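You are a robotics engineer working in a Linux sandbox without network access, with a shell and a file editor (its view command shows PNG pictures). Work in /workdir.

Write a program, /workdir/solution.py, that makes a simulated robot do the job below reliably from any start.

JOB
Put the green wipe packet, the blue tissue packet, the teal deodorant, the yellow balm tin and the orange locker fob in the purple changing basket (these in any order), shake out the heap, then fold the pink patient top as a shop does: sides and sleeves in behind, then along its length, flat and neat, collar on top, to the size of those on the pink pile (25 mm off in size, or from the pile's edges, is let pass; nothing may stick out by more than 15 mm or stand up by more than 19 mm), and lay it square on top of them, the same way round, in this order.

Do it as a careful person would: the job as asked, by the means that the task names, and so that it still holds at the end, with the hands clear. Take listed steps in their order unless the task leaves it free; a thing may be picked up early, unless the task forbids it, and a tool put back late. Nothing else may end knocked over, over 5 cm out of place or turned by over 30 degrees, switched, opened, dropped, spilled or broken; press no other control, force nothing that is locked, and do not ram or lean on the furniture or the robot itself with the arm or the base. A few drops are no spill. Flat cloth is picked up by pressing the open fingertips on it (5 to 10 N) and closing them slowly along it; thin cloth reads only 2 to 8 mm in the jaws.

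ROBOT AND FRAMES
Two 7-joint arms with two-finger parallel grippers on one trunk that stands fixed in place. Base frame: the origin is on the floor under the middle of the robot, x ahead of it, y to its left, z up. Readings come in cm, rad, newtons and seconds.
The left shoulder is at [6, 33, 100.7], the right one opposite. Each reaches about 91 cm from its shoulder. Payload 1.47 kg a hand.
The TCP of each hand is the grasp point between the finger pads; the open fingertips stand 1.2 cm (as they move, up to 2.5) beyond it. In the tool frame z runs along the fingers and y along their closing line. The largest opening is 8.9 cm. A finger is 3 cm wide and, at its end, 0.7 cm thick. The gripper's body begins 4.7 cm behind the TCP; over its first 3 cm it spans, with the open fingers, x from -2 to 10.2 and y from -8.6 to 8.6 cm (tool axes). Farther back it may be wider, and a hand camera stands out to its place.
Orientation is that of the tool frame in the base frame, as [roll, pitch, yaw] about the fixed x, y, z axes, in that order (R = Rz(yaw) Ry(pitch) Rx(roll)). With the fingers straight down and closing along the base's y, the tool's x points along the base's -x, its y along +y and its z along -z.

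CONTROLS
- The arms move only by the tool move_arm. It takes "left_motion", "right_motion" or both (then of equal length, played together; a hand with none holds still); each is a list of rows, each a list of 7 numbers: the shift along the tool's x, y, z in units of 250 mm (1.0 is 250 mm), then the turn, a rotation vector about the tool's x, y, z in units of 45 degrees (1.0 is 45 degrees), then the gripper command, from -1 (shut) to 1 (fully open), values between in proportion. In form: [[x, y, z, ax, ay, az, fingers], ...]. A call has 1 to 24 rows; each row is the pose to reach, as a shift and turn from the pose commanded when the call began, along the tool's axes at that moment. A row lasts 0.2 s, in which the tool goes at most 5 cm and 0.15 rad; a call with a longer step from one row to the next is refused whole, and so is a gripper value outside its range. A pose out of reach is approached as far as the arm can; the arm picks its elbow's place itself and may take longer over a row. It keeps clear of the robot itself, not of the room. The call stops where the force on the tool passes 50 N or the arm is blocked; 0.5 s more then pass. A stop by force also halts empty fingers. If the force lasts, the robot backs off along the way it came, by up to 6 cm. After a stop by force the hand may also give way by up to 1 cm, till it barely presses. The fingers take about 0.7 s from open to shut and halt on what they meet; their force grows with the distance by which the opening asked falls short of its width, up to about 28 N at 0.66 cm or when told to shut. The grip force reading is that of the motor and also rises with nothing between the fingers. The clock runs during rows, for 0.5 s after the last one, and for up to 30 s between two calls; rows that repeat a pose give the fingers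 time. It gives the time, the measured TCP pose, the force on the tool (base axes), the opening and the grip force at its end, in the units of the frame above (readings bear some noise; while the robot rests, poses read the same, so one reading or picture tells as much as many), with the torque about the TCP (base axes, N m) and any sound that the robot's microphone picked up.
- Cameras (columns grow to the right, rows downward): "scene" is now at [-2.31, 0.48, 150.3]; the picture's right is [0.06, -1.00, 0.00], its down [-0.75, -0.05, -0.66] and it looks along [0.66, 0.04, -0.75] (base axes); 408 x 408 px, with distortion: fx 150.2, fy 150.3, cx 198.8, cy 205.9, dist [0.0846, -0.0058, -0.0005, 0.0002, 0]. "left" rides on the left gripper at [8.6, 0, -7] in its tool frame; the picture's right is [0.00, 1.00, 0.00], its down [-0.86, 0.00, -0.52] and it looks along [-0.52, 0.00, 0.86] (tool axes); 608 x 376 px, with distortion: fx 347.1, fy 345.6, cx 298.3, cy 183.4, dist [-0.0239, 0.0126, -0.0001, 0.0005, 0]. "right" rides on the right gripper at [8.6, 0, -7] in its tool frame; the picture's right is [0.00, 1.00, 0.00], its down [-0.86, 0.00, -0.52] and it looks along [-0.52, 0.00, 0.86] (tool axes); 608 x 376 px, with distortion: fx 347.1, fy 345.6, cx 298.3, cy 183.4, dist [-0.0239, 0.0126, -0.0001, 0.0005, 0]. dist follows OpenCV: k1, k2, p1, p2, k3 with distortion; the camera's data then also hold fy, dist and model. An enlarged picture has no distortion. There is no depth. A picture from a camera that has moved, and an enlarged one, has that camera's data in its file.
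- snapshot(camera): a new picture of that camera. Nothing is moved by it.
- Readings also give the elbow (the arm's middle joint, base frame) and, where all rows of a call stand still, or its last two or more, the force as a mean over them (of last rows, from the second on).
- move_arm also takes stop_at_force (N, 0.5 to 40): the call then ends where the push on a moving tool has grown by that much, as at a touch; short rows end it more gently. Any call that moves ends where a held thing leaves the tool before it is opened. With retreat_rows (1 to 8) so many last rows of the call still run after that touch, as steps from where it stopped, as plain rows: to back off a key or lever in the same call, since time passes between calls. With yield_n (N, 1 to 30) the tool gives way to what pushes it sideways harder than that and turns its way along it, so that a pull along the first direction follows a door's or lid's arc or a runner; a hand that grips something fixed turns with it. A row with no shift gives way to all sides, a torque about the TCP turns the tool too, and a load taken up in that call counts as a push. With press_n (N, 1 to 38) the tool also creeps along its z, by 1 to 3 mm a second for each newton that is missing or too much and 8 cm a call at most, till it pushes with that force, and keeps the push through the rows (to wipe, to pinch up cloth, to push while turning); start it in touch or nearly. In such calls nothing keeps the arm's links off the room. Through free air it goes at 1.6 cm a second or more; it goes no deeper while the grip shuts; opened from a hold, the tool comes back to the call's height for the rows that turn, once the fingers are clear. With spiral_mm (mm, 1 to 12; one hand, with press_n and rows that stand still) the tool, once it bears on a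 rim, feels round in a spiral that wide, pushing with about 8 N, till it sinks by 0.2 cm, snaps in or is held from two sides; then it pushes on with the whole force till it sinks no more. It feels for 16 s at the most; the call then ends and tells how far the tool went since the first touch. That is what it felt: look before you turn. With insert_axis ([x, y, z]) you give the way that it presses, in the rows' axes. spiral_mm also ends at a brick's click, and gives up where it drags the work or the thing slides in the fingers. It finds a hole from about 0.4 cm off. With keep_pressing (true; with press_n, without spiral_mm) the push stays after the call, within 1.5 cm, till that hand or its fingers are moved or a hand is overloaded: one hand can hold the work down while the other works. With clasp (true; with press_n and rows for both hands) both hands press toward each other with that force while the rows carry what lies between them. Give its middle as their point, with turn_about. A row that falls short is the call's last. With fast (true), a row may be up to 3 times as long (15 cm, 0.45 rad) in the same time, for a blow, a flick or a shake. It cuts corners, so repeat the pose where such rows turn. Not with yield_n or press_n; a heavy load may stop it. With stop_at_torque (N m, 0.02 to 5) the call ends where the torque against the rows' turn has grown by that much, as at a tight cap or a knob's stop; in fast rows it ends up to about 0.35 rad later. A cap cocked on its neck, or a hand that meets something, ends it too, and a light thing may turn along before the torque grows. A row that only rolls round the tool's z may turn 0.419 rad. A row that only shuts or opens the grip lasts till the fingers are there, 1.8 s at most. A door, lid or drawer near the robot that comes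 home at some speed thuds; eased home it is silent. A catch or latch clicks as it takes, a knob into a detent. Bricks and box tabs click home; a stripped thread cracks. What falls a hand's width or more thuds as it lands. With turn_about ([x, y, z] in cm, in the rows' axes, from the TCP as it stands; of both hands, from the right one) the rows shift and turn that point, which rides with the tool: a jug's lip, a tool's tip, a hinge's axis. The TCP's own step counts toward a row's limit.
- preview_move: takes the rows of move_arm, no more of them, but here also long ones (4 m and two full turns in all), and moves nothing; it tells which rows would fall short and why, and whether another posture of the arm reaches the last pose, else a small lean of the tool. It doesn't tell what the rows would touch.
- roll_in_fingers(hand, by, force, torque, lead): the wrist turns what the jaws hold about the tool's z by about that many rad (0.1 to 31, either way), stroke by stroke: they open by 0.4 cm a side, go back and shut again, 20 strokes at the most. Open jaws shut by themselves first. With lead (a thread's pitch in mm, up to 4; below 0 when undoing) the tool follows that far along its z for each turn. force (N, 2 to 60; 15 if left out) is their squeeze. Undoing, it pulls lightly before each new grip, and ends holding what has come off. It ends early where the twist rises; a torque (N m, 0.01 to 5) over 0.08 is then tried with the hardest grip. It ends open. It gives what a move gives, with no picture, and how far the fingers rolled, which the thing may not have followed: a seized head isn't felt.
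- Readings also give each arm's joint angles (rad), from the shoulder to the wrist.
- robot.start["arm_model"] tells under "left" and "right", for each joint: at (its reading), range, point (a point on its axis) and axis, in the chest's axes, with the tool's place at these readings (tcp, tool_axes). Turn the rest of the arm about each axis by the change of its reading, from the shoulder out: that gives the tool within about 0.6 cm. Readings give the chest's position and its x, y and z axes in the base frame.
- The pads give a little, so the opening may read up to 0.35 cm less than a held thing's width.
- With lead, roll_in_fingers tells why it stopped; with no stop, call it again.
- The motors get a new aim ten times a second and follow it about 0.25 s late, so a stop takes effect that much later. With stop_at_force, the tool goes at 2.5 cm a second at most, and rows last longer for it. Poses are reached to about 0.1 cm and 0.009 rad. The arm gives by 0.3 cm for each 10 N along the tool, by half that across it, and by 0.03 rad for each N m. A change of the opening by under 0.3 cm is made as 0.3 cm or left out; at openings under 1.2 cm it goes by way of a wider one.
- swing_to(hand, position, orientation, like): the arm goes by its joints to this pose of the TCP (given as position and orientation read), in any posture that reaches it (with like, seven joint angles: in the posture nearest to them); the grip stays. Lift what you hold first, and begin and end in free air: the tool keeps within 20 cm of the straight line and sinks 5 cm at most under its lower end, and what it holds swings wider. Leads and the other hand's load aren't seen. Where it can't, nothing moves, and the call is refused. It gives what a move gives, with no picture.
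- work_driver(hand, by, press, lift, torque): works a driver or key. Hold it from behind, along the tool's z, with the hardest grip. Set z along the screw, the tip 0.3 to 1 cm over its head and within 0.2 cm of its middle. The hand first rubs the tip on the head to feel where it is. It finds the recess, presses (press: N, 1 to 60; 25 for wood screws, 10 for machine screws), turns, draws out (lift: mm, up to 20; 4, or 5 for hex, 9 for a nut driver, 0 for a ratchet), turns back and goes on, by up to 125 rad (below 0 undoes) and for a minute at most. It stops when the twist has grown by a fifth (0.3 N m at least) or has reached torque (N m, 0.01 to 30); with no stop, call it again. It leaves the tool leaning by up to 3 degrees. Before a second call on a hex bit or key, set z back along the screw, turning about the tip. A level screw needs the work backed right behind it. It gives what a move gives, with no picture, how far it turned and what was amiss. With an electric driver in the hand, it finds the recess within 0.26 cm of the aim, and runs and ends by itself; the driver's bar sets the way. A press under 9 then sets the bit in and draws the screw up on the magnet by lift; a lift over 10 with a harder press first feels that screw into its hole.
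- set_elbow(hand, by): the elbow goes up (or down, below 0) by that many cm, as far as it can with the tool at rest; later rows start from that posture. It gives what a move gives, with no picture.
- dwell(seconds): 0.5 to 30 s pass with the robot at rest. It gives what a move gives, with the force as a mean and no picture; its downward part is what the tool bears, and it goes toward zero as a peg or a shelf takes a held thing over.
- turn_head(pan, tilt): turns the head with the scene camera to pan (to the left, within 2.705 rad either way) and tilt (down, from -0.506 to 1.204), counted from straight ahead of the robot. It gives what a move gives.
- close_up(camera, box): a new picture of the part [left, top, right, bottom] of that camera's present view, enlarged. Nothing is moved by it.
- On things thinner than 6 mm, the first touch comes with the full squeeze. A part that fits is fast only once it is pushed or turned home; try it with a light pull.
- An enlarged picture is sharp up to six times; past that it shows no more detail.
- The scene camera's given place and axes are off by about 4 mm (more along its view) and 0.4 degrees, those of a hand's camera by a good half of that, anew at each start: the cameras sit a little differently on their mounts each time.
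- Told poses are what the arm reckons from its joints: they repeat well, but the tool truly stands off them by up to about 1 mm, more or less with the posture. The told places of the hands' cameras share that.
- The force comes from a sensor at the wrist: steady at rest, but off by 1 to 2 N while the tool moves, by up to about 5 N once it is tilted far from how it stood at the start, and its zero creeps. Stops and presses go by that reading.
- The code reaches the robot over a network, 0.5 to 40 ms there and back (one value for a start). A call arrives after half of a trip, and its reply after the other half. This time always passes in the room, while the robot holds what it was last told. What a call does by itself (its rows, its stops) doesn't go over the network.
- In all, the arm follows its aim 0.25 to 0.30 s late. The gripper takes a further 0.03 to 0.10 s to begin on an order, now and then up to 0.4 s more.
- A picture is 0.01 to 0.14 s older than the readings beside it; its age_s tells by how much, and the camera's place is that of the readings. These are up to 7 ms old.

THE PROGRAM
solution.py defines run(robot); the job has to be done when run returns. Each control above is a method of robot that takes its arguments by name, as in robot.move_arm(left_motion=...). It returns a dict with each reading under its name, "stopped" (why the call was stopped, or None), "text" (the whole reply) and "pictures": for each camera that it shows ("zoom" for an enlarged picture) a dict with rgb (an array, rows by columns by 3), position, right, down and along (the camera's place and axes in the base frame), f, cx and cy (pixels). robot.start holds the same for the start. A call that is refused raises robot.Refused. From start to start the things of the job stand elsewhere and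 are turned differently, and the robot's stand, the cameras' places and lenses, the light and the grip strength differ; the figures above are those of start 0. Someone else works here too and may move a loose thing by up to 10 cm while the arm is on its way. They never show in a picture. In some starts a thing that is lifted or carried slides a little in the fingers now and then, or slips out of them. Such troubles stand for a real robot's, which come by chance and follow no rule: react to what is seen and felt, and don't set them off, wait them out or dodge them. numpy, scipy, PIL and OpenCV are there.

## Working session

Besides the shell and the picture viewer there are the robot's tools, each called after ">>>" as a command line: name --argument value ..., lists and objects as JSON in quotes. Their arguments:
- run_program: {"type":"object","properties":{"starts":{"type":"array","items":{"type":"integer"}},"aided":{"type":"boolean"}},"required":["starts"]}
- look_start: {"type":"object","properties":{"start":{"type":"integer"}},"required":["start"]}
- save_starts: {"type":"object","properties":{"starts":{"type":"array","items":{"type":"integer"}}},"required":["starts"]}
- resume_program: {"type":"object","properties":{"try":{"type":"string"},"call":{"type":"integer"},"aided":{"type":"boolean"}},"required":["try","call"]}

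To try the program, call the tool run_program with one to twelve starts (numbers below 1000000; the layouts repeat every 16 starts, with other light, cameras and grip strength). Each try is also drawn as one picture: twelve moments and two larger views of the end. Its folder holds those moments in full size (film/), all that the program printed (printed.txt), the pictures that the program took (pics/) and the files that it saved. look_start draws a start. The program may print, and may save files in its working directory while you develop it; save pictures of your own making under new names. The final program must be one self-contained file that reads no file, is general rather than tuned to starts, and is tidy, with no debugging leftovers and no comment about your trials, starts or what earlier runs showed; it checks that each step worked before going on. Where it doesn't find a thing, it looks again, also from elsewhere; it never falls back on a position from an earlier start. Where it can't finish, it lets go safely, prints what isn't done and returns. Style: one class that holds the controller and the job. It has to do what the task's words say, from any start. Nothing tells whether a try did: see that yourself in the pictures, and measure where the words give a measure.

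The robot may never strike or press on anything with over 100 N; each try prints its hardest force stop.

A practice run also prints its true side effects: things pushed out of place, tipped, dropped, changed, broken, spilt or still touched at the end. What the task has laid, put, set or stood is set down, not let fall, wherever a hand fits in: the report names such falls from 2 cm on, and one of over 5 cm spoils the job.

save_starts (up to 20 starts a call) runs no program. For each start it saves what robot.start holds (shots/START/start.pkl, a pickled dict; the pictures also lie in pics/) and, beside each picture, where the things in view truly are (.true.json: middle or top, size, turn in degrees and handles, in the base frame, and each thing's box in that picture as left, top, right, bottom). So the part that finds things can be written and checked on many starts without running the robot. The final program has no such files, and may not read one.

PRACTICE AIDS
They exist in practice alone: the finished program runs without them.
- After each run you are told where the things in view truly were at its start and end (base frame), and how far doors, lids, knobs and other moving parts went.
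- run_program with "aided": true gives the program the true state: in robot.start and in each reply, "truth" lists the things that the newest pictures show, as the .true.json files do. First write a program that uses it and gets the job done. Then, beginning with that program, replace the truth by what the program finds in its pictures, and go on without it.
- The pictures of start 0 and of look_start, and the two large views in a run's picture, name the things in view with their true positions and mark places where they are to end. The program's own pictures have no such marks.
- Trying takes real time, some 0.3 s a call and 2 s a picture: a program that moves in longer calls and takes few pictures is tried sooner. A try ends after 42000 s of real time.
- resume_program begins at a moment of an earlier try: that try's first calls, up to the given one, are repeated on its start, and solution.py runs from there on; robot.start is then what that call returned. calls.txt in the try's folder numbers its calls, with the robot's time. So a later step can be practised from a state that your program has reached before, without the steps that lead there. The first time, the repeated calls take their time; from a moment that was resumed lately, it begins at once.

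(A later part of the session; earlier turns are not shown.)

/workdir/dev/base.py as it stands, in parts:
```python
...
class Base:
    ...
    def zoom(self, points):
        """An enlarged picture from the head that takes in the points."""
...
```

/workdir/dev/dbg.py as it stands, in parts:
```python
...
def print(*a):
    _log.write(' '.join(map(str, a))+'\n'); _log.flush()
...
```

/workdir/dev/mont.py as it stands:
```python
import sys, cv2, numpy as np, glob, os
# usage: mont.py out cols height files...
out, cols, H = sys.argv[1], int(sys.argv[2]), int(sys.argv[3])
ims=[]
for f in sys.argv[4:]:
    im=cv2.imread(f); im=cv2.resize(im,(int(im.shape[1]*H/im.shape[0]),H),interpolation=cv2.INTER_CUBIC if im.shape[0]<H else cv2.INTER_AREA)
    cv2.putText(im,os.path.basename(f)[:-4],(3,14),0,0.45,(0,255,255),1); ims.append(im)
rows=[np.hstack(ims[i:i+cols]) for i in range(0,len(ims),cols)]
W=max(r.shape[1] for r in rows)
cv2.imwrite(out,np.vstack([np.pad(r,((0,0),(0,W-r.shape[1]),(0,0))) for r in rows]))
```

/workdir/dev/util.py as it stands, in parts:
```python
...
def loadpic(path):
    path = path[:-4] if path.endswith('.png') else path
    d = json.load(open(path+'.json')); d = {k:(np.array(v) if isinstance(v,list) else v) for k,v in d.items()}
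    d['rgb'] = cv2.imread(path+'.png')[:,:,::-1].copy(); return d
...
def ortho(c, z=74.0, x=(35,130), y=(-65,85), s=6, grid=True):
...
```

View /tmp/a.png

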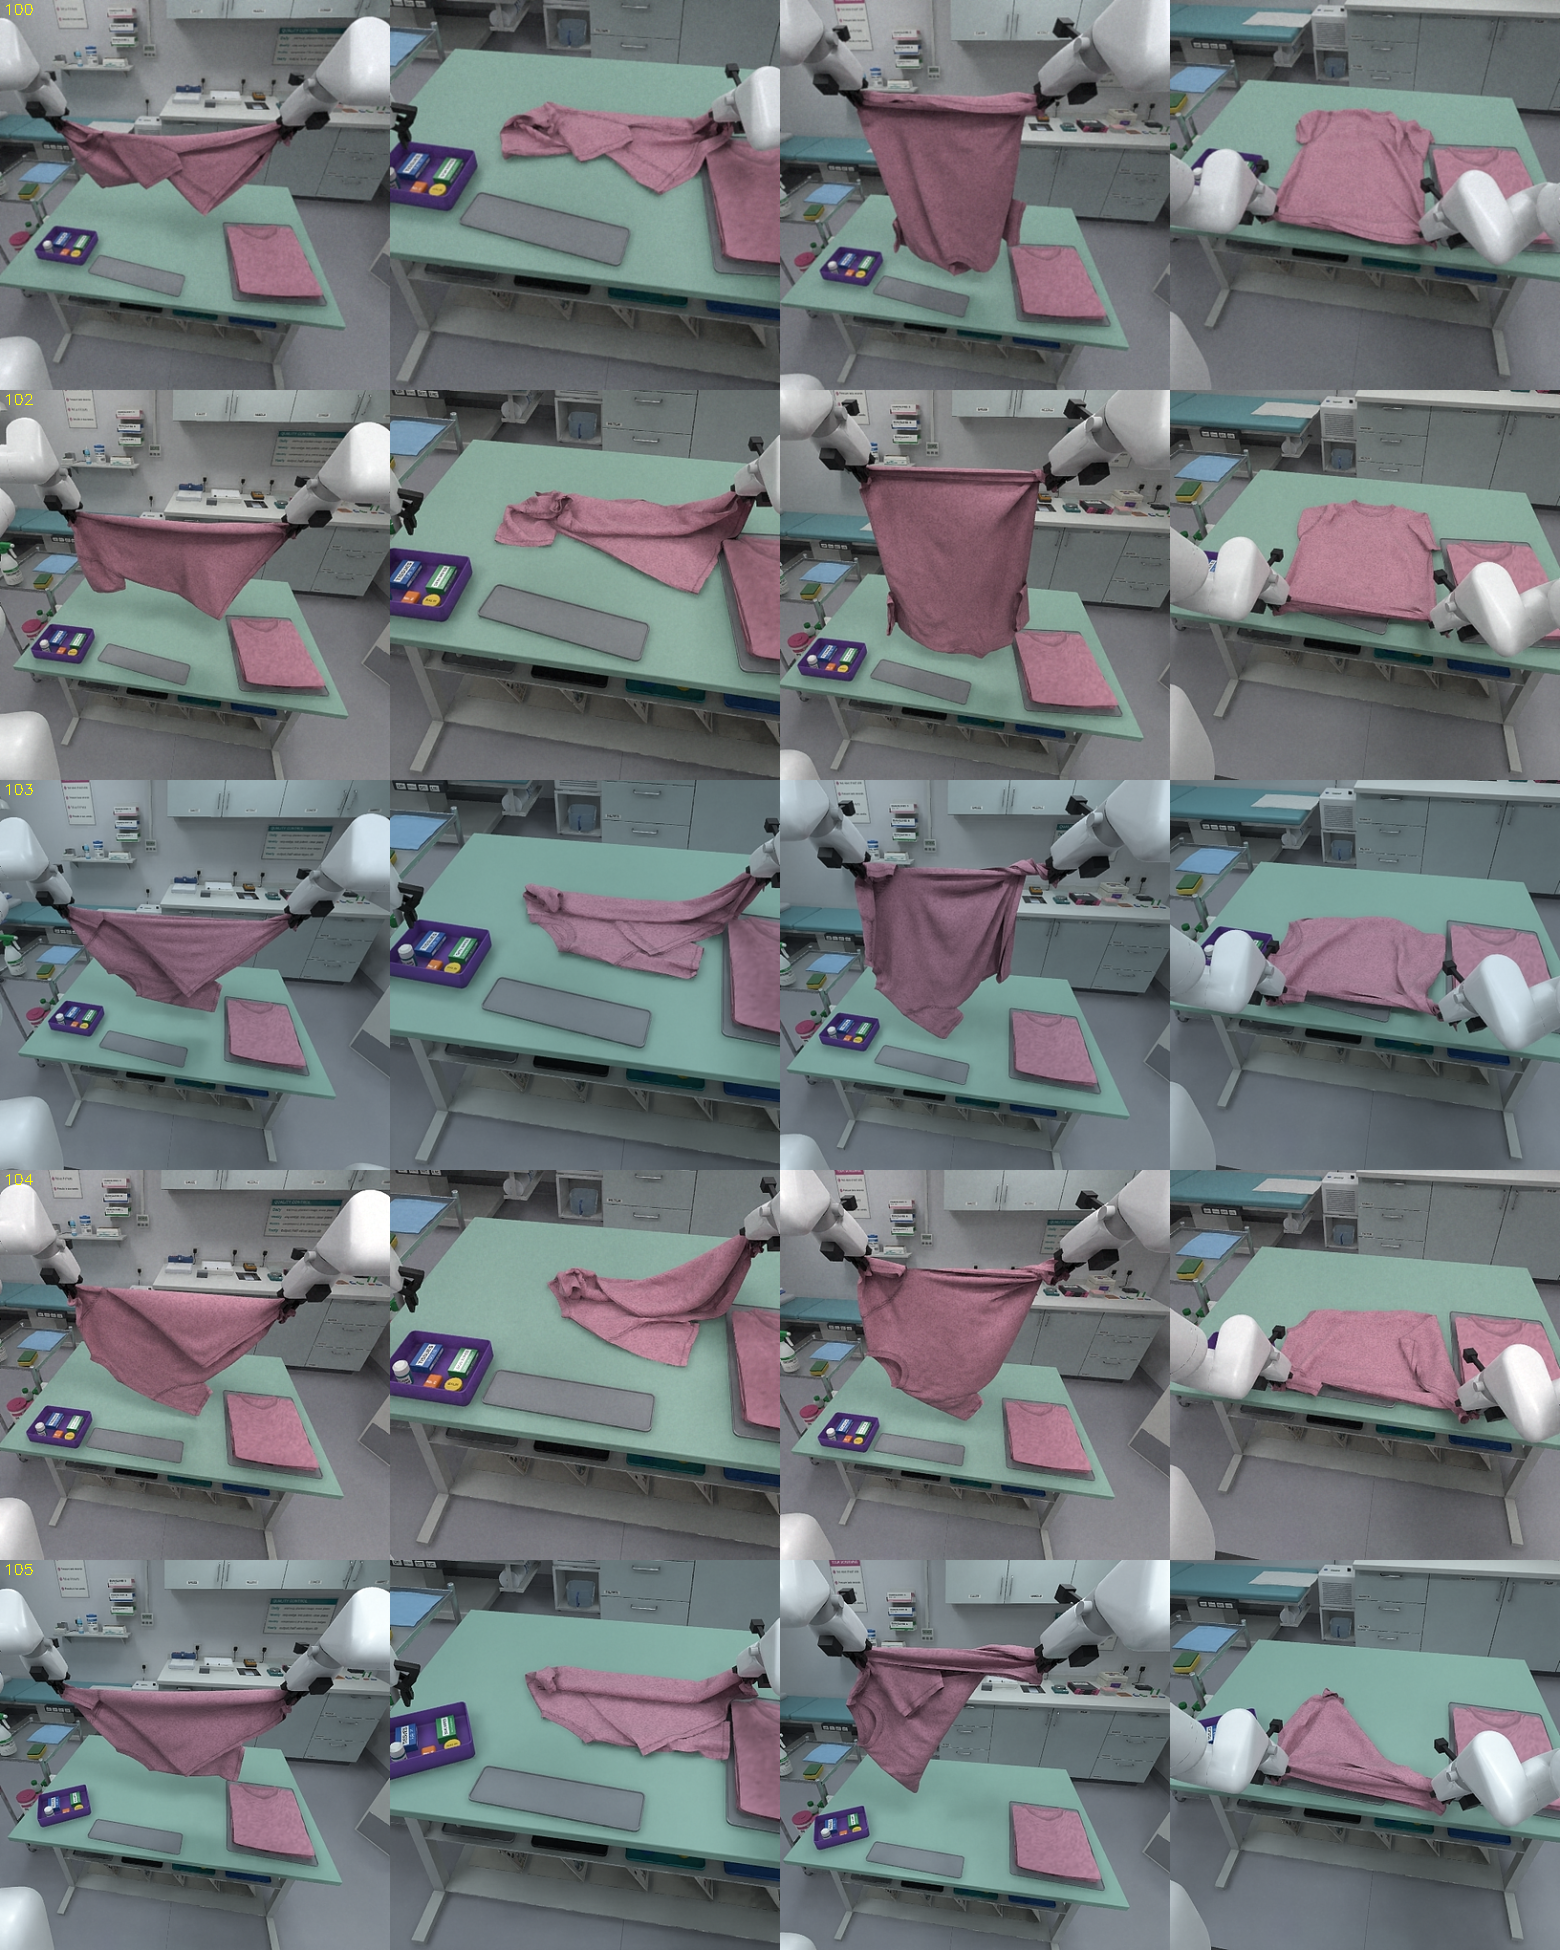

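View /tmp/b.png

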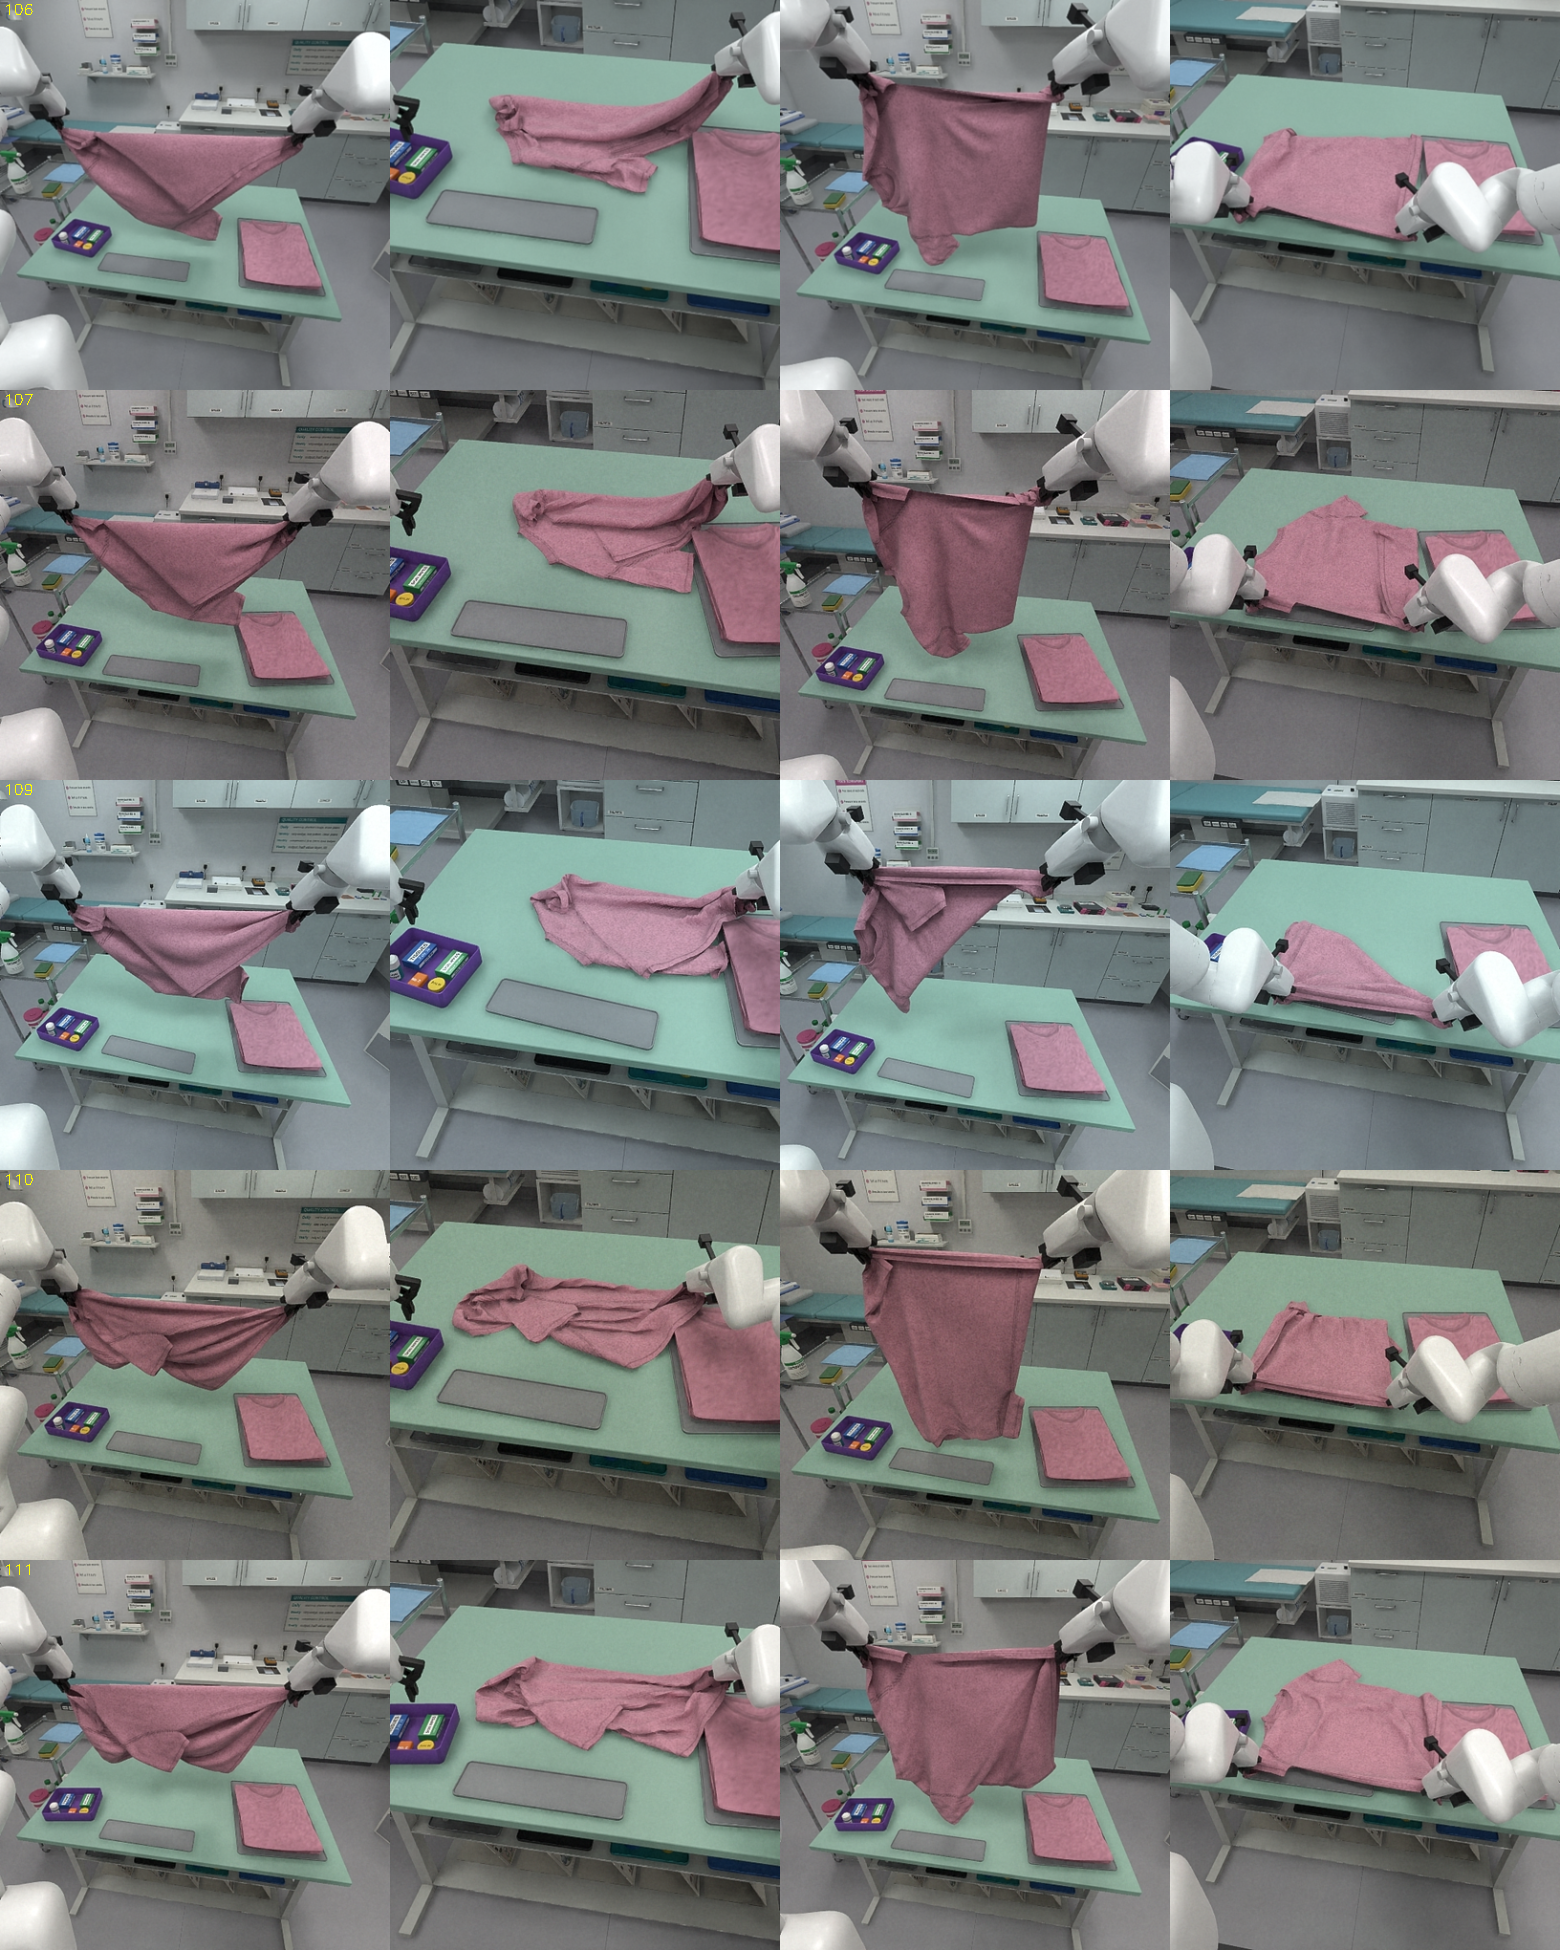

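```bash
cd /workdir; cat > /tmp/o.py <<'E'
import sys; sys.path.insert(0,'dev')
from util import *
a=ortho(loadpic('runs/012_start102/pics/118_zoom.png'),74.5,(44,116),(-48,48),9)
b=ortho(loadpic('runs/012_start102/pics/006_zoom.png'),78.3,(44,116),(-50,0),9)
c=ortho(loadpic('runs/012_start100/pics/120_zoom.png'),74.5,(44,116),(-48,48),9)
d=ortho(loadpic('runs/012_start100/pics/006_zoom.png'),78.3,(44,116),(-50,0),9)
cv2.imwrite('/tmp/a.png',np.vstack([np.hstack([a,b]),np.hstack([c,d])]))
print(loadpic('runs/012_start102/pics/118_zoom.png')['rgb'].shape)
E
python3 /tmp/o.py; for s in 100 101 102 103 104 105 106 107 108 109 110 111; do grep variant runs/012_start$s/log.txt | sed -E "s/'(name|box|tilt)'[^,]*,//g" | cut -c1-330; done
```

```text
(408, 408, 3)
variant 0 pile (array([ 70.3, -24.6]), np.float64(0.018776406549197988), np.float64(2.7122351613604203)) None basket (array([66.1, 54.6]), np.float64(-2.165481811644554e-07), np.float64(1.2610744132722473)) { 'centre': [66.9, 54.1, 76.5], 'size': [20.0, 15.0, 5.0], 'yaw': -93.0,  'foot_top_z': [74.0, 79.0]}
variant 2 pile (array([ 74.6, -28.1]), np.float64(-5.605596431479398e-09), np.float64(3.1029430764355634)) { 'centre': [75.0, -28.3, 77.3], 'size': [28.6, 37.2, 2.0], 'yaw': -93.0,  'foot_top_z': [76.4, 78.3]} basket (array([68.9, 50.9]), np.float64(-0.2617992975121448), np.float64(1.3263293897007877)) { 'centre': [69.9, 50.6, 7
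variant 2 pile (array([ 68.4, -28.9]), np.float64(-0.0025544737667708706), np.float64(3.1940994439966452)) None basket (array([59.8, 53.6]), np.float64(-2.0019401114623747e-07), np.float64(1.149437207982183)) { 'centre': [60.1, 53.4, 76.5], 'size': [20.0, 15.0, 5.0], 'yaw': -90.0,  'foot_top_z': [74.0, 79.0]}
variant 1 pile (array([ 75.8, -29.1]), np.float64(-1.3777306628881547e-07), np.float64(3.110905587968142)) None basket (array([67.5, 52.2]), np.float64(-5.6125499803272305e-09), np.float64(1.2104269821382847)) { 'centre': [67.9, 52.1, 76.5], 'size': [20.0, 15.0, 5.0], 'yaw': -94.0,  'foot_top_z': [74.0, 79.0]}
variant 1 pile (array([ 71. , -30.6]), np.float64(7.295821369268651e-08), np.float64(2.7526727207724826)) None basket (array([60.3, 48.9]), np.float64(-7.193928674986694e-08), np.float64(0.9490711131831434)) { 'centre': [59.0, 48.3, 76.5], 'size': [20.0, 15.0, 5.0], 'yaw': -91.0,  'foot_top_z': [74.0, 79.0]}
variant 2 pile (array([ 73.4, -30.1]), np.float64(-6.622470816175507e-08), np.float64(2.9737680802937896)) { 'centre': [72.4, -30.4, 77.3], 'size': [28.6, 37.2, 2.0], 'yaw': -92.0,  'foot_top_z': [76.4, 78.3]} basket (array([65.1, 54.2]), np.float64(0.5235988003831258), np.float64(0.9957947618810673)) { 'centre': [64.9, 53.2, 76
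variant 1 pile (array([ 76.4, -21. ]), np.float64(3.165069046850988e-07), np.float64(2.627195890947377)) None basket (array([69.5, 63.6]), np.float64(-0.24895863565669707), np.float64(1.042018074943366)) { 'centre': [68.2, 61.7, 76.5], 'size': [20.0, 15.0, 5.0], 'yaw': -99.0,  'foot_top_z': [74.0, 79.0]}
variant 0 pile (array([ 75.1, -22.1]), np.float64(0.261799439216134), np.float64(3.043420013158782)) { 'centre': [74.9, -23.5, 77.3], 'size': [28.6, 37.2, 2.0], 'yaw': -78.0,  'foot_top_z': [76.4, 78.3]} basket (array([60.7, 59.5]), np.float64(1.5918693030414488e-07), np.float64(1.1029176957843683)) { 'centre': [60.2, 58.8, 76.5
variant 2 pile (array([ 69.9, -28.1]), np.float64(-0.2257500099772538), np.float64(2.9488457510737014)) None basket (array([64.6, 51.5]), np.float64(-0.28409878318525816), np.float64(1.3290913822038328)) { 'centre': [65.9, 52.0, 76.5], 'size': [20.0, 15.0, 5.0], 'yaw': -114.0,  'foot_top_z': [74.0, 79.0]}
variant 2 pile (array([ 72.3, -29.5]), np.float64(0.011133465936613351), np.float64(2.8134870402827423)) { 'centre': [74.4, -29.1, 77.3], 'size': [28.6, 37.2, 2.0], 'yaw': -84.0,  'foot_top_z': [76.4, 78.3]} basket (array([63.1, 53.1]), np.float64(-0.2617996701774621), np.float64(1.0100077931150422)) { 'centre': [62.3, 52.8, 76.
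variant 1 pile (array([ 71.7, -18.1]), np.float64(0.26179965688805584), np.float64(3.040869316453978)) { 'centre': [74.4, -18.3, 77.3], 'size': [28.6, 37.2, 2.0], 'yaw': -81.0,  'foot_top_z': [76.4, 78.3]} basket (array([62.7, 61.7]), np.float64(-4.2464159077937325e-08), np.float64(1.3224011374094966)) { 'centre': [63.6, 62.0, 7
variant 2 pile (array([ 71.2, -23.1]), np.float64(2.404096457464533e-07), np.float64(2.806963673165041)) None basket (array([65.9, 59.1]), np.float64(0.26179937516819884), np.float64(1.0864739557115124)) { 'centre': [64.9, 58.5, 76.5], 'size': [20.0, 15.0, 5.0], 'yaw': -81.0,  'foot_top_z': [74.0, 79.0]}
```

View /tmp/a.png

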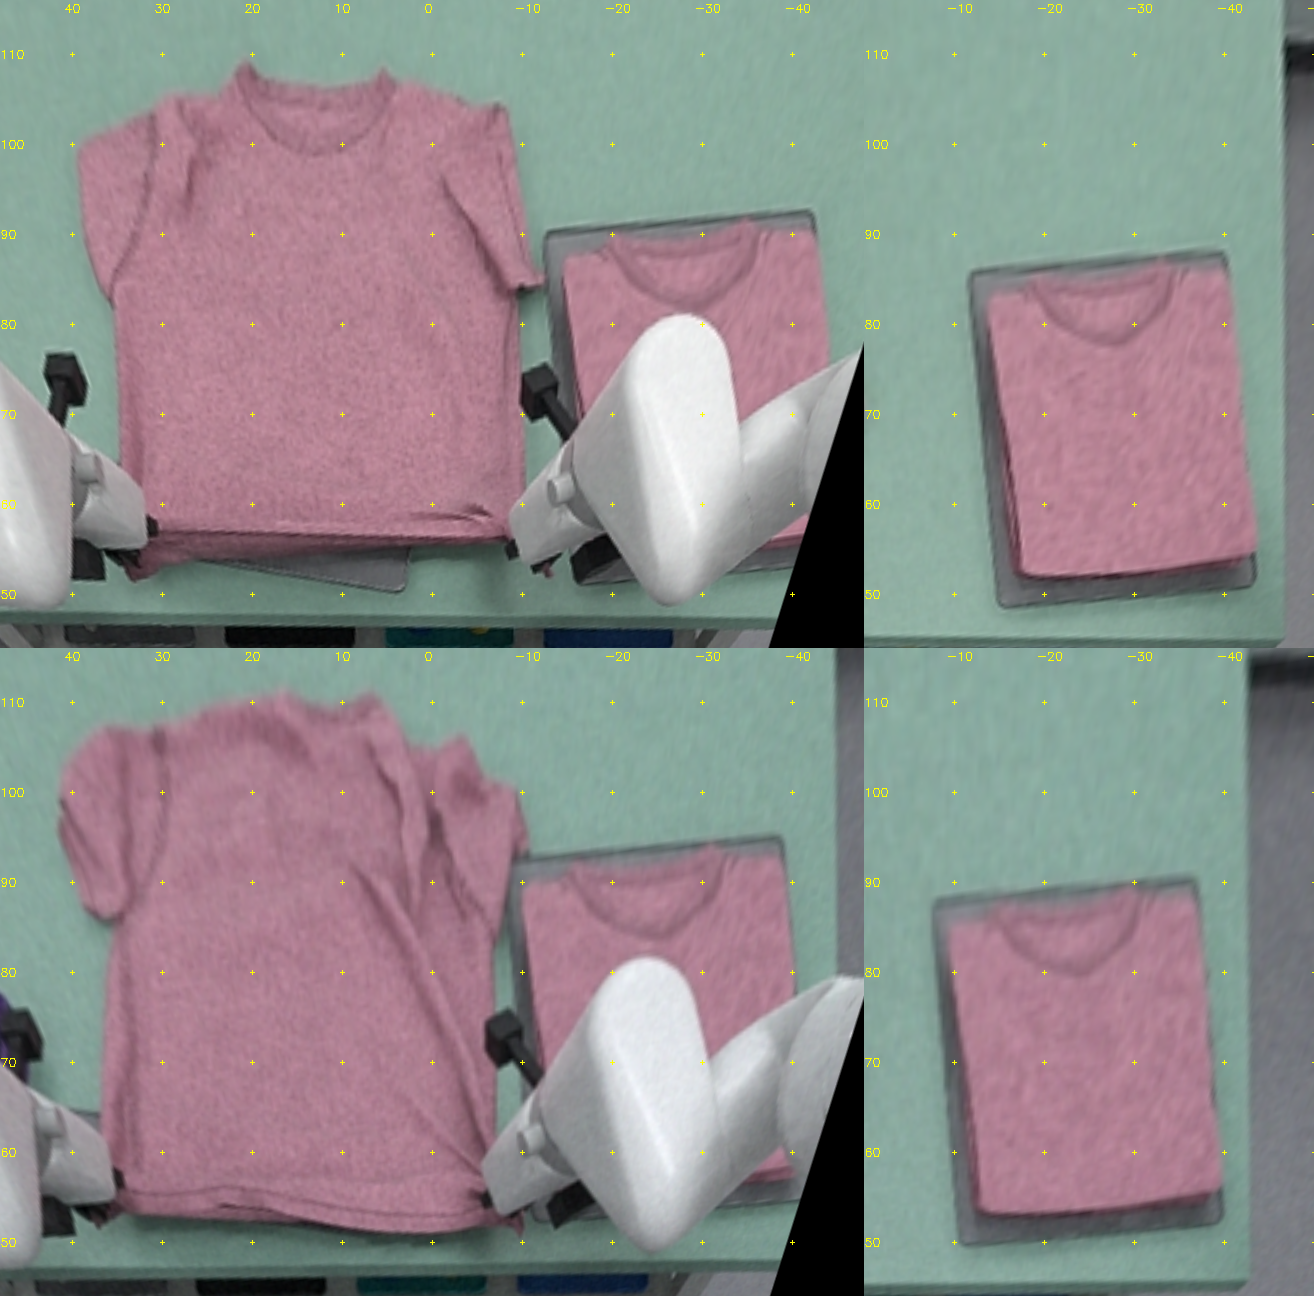

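```bash
cd /workdir; cat > /tmp/o.py <<'E'
import sys,re,ast; sys.path.insert(0,'dev')
from util import *
ims=[]
for s in (101,107,110):
    l=[l for l in open(f'runs/012_start{s}/log.txt') if l.startswith('variant')][0]
    t=ast.literal_eval(re.search(r"\{'name': 'folded.*?\}",l).group(0))
    p=loadpic(sorted(glob.glob(f'runs/012_start{s}/pics/*zoom.png'))[0])
    cx,cy,_=t['centre']; a=np.radians(t['yaw']+90); S=10
    im=ortho(p,78.3,(cx-26,cx+26),(cy-22,cy+22),S,grid=False)
    R=np.array([[np.cos(a),-np.sin(a)],[np.sin(a),np.cos(a)]]); P=np.array([[1,1],[1,-1],[-1,-1],[-1,1]])*[18.6,14.3]@R.T
    cv2.polylines(im,[np.int32(np.c_[(22-P[:,1])*S,(26-P[:,0])*S])],True,(0,255,255),1); ims.append(im)
cv2.imwrite('/tmp/a.png',np.hstack(ims))
seen=set()
for f in glob.glob('shots/*/pics/*.true.json'):
    for t in json.load(open(f))['things']:
        if 'linen' in t['name'] or 'folded' in t['name'] or 'pile' in t['name']:
            k=str({a:b for a,b in t.items() if a!='box'})
            if k not in seen: seen.add(k); print(f.split('/')[1],f.split('/')[-1][4:9],k)
E
python3 /tmp/o.py | head -20
```

```text
160 scene {'name': 'folded pink top', 'centre': [74.2, -31.4, 77.3], 'size': [28.6, 37.2, 2.0], 'yaw': -91.0, 'tilt': 0, 'foot_top_z': [76.4, 78.3]}
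160 scene {'name': 'folded pink top', 'centre': [74.8, -32.0, 75.4], 'size': [28.6, 37.2, 2.0], 'yaw': -94.0, 'tilt': 0, 'foot_top_z': [74.4, 76.4]}
2 scene {'name': 'folded pink top', 'centre': [70.3, -24.7, 77.3], 'size': [28.6, 37.2, 2.0], 'yaw': -88.0, 'tilt': 0, 'foot_top_z': [76.4, 78.3]}
2 scene {'name': 'folded pink top', 'centre': [70.9, -25.2, 75.4], 'size': [28.6, 37.2, 2.0], 'yaw': -90.0, 'tilt': 0, 'foot_top_z': [74.4, 76.4]}
2 scene {'name': 'linen tray', 'centre': [71.1, -25.1, 74.4], 'size': [31.0, 40.0, 0.8], 'yaw': -89.0, 'tilt': 0, 'foot_top_z': [74.0, 74.8]}
11 scene {'name': 'folded pink top', 'centre': [74.9, -23.5, 77.3], 'size': [28.6, 37.2, 2.0], 'yaw': -78.0, 'tilt': 0, 'foot_top_z': [76.4, 78.3]}
11 scene {'name': 'folded pink top', 'centre': [75.6, -23.9, 75.4], 'size': [28.6, 37.2, 2.0], 'yaw': -81.0, 'tilt': 0, 'foot_top_z': [74.4, 76.4]}
11 scene {'name': 'linen tray', 'centre': [75.8, -23.8, 74.4], 'size': [31.0, 40.0, 0.8], 'yaw': -79.0, 'tilt': 0, 'foot_top_z': [74.0, 74.8]}
13 scene {'name': 'folded pink top', 'centre': [74.4, -29.1, 77.3], 'size': [28.6, 37.2, 2.0], 'yaw': -84.0, 'tilt': 0, 'foot_top_z': [76.4, 78.3]}
14 scene {'name': 'folded pink top', 'centre': [74.4, -18.3, 77.3], 'size': [28.6, 37.2, 2.0], 'yaw': -81.0, 'tilt': 0, 'foot_top_z': [76.4, 78.3]}
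14 scene {'name': 'folded pink top', 'centre': [75.1, -18.7, 75.4], 'size': [28.6, 37.2, 2.0], 'yaw': -83.0, 'tilt': 0, 'foot_top_z': [74.4, 76.4]}
14 scene {'name': 'linen tray', 'centre': [75.3, -18.6, 74.4], 'size': [31.0, 40.0, 0.8], 'yaw': -82.0, 'tilt': 0, 'foot_top_z': [74.0, 74.8]}
12 scene {'name': 'folded pink top', 'centre': [73.9, -28.8, 77.3], 'size': [28.6, 37.2, 2.0], 'yaw': -100.0, 'tilt': 0, 'foot_top_z': [76.4, 78.3]}
```

View /tmp/a.png

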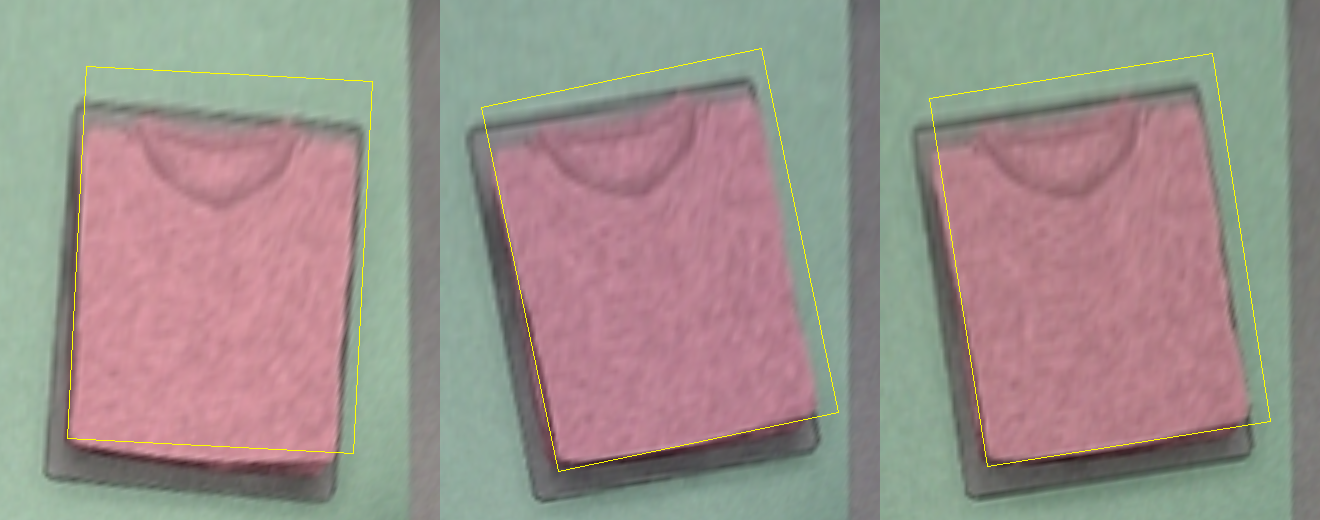

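```bash
cd /workdir; python3 dev/mont.py /tmp/a.png 3 300 $(ls runs/012_start100/pics/0[0-6][0-9]_left.png | tail -n 6) $(ls runs/012_start108/pics/0[0-6][0-9]_left.png | tail -n 6); cat dev/col.py | head -40; ls runs/012_start100/pics/*.true* 2>/dev/null | head -3
```

```text
import json,glob,numpy as np,sys,os,pickle
sys.path.insert(0,'dev')
from util import *
np.set_printoptions(precision=2,suppress=True,linewidth=200)
out={}
for s in sorted(map(int,os.listdir('shots'))):
    T={}
    for f in glob.glob(f'shots/{s}/pics/*.true.json'):
        for t in json.load(open(f))['things']: T.setdefault(t['name'],t)
    S=pickle.load(open(f'shots/{s}/start.pkl','rb'))
    for cam in ('left','right','scene'):
        c=S['pictures'][cam]; c={k:(np.array(v) if isinstance(v,list) else v) for k,v in c.items()}
        im=cv2.GaussianBlur(c['rgb'].astype(np.float32),(0,0),1 if cam!='scene' else 0.4)+4
        ab=np.log(im[...,[0,2]]/im[...,1:2]); 
        def at(P):
            uv=np.round(project(c,P)).astype(int).reshape(-1,2); ok=(uv[:,0]>=0)&(uv[:,0]<im.shape[1])&(uv[:,1]>=0)&(uv[:,1]<im.shape[0]); uv=uv[ok]
            uv=uv[im[uv[:,1],uv[:,0]].max(1)>55]
            return np.r_[np.median(ab[uv[:,1],uv[:,0]],0),np.median(im[uv[:,1],uv[:,0],1])] if len(uv) else np.full(3,np.nan)
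        tr=T['toiletries tray']['centre']
        tab=at([[x,y,74] for x in range(50,70) for y in range(-8,45)])
        r={'table':tab}
        g=np.array([[x,y,0] for x in (-1,0,1) for y in (-1,0,1)])
        r['cloth']=at(np.array(T['pink patient top']['centre'])+g*3)
        r['basket']=at(np.array(T['cubicle basket']['top'])+g*3)
        for n,o in (('green wipe packet',2),('blue tissue packet',2),('yellow balm tin',1),('orange locker fob',1)):
            if n in T and cam!='scene':
                t=T[n]; r[n]=at(np.r_[t['centre'][:2],t['foot_top_z'][1]]+(np.array([[x,y,0] for x in(-2,0,2) for y in (-1.6,1.6)]) if o==2 else g*0.9))
        for k,v in r.items(): out.setdefault((k,cam),[]).append(v if k=='table' else np.r_[v[:2]-tab[:2],v[2]/tab[2]])
for k,v in sorted(out.items()):
    v=np.array(v); print(k,np.nanmin(v,0),np.nanmedian(v,0),np.nanmax(v,0))
```

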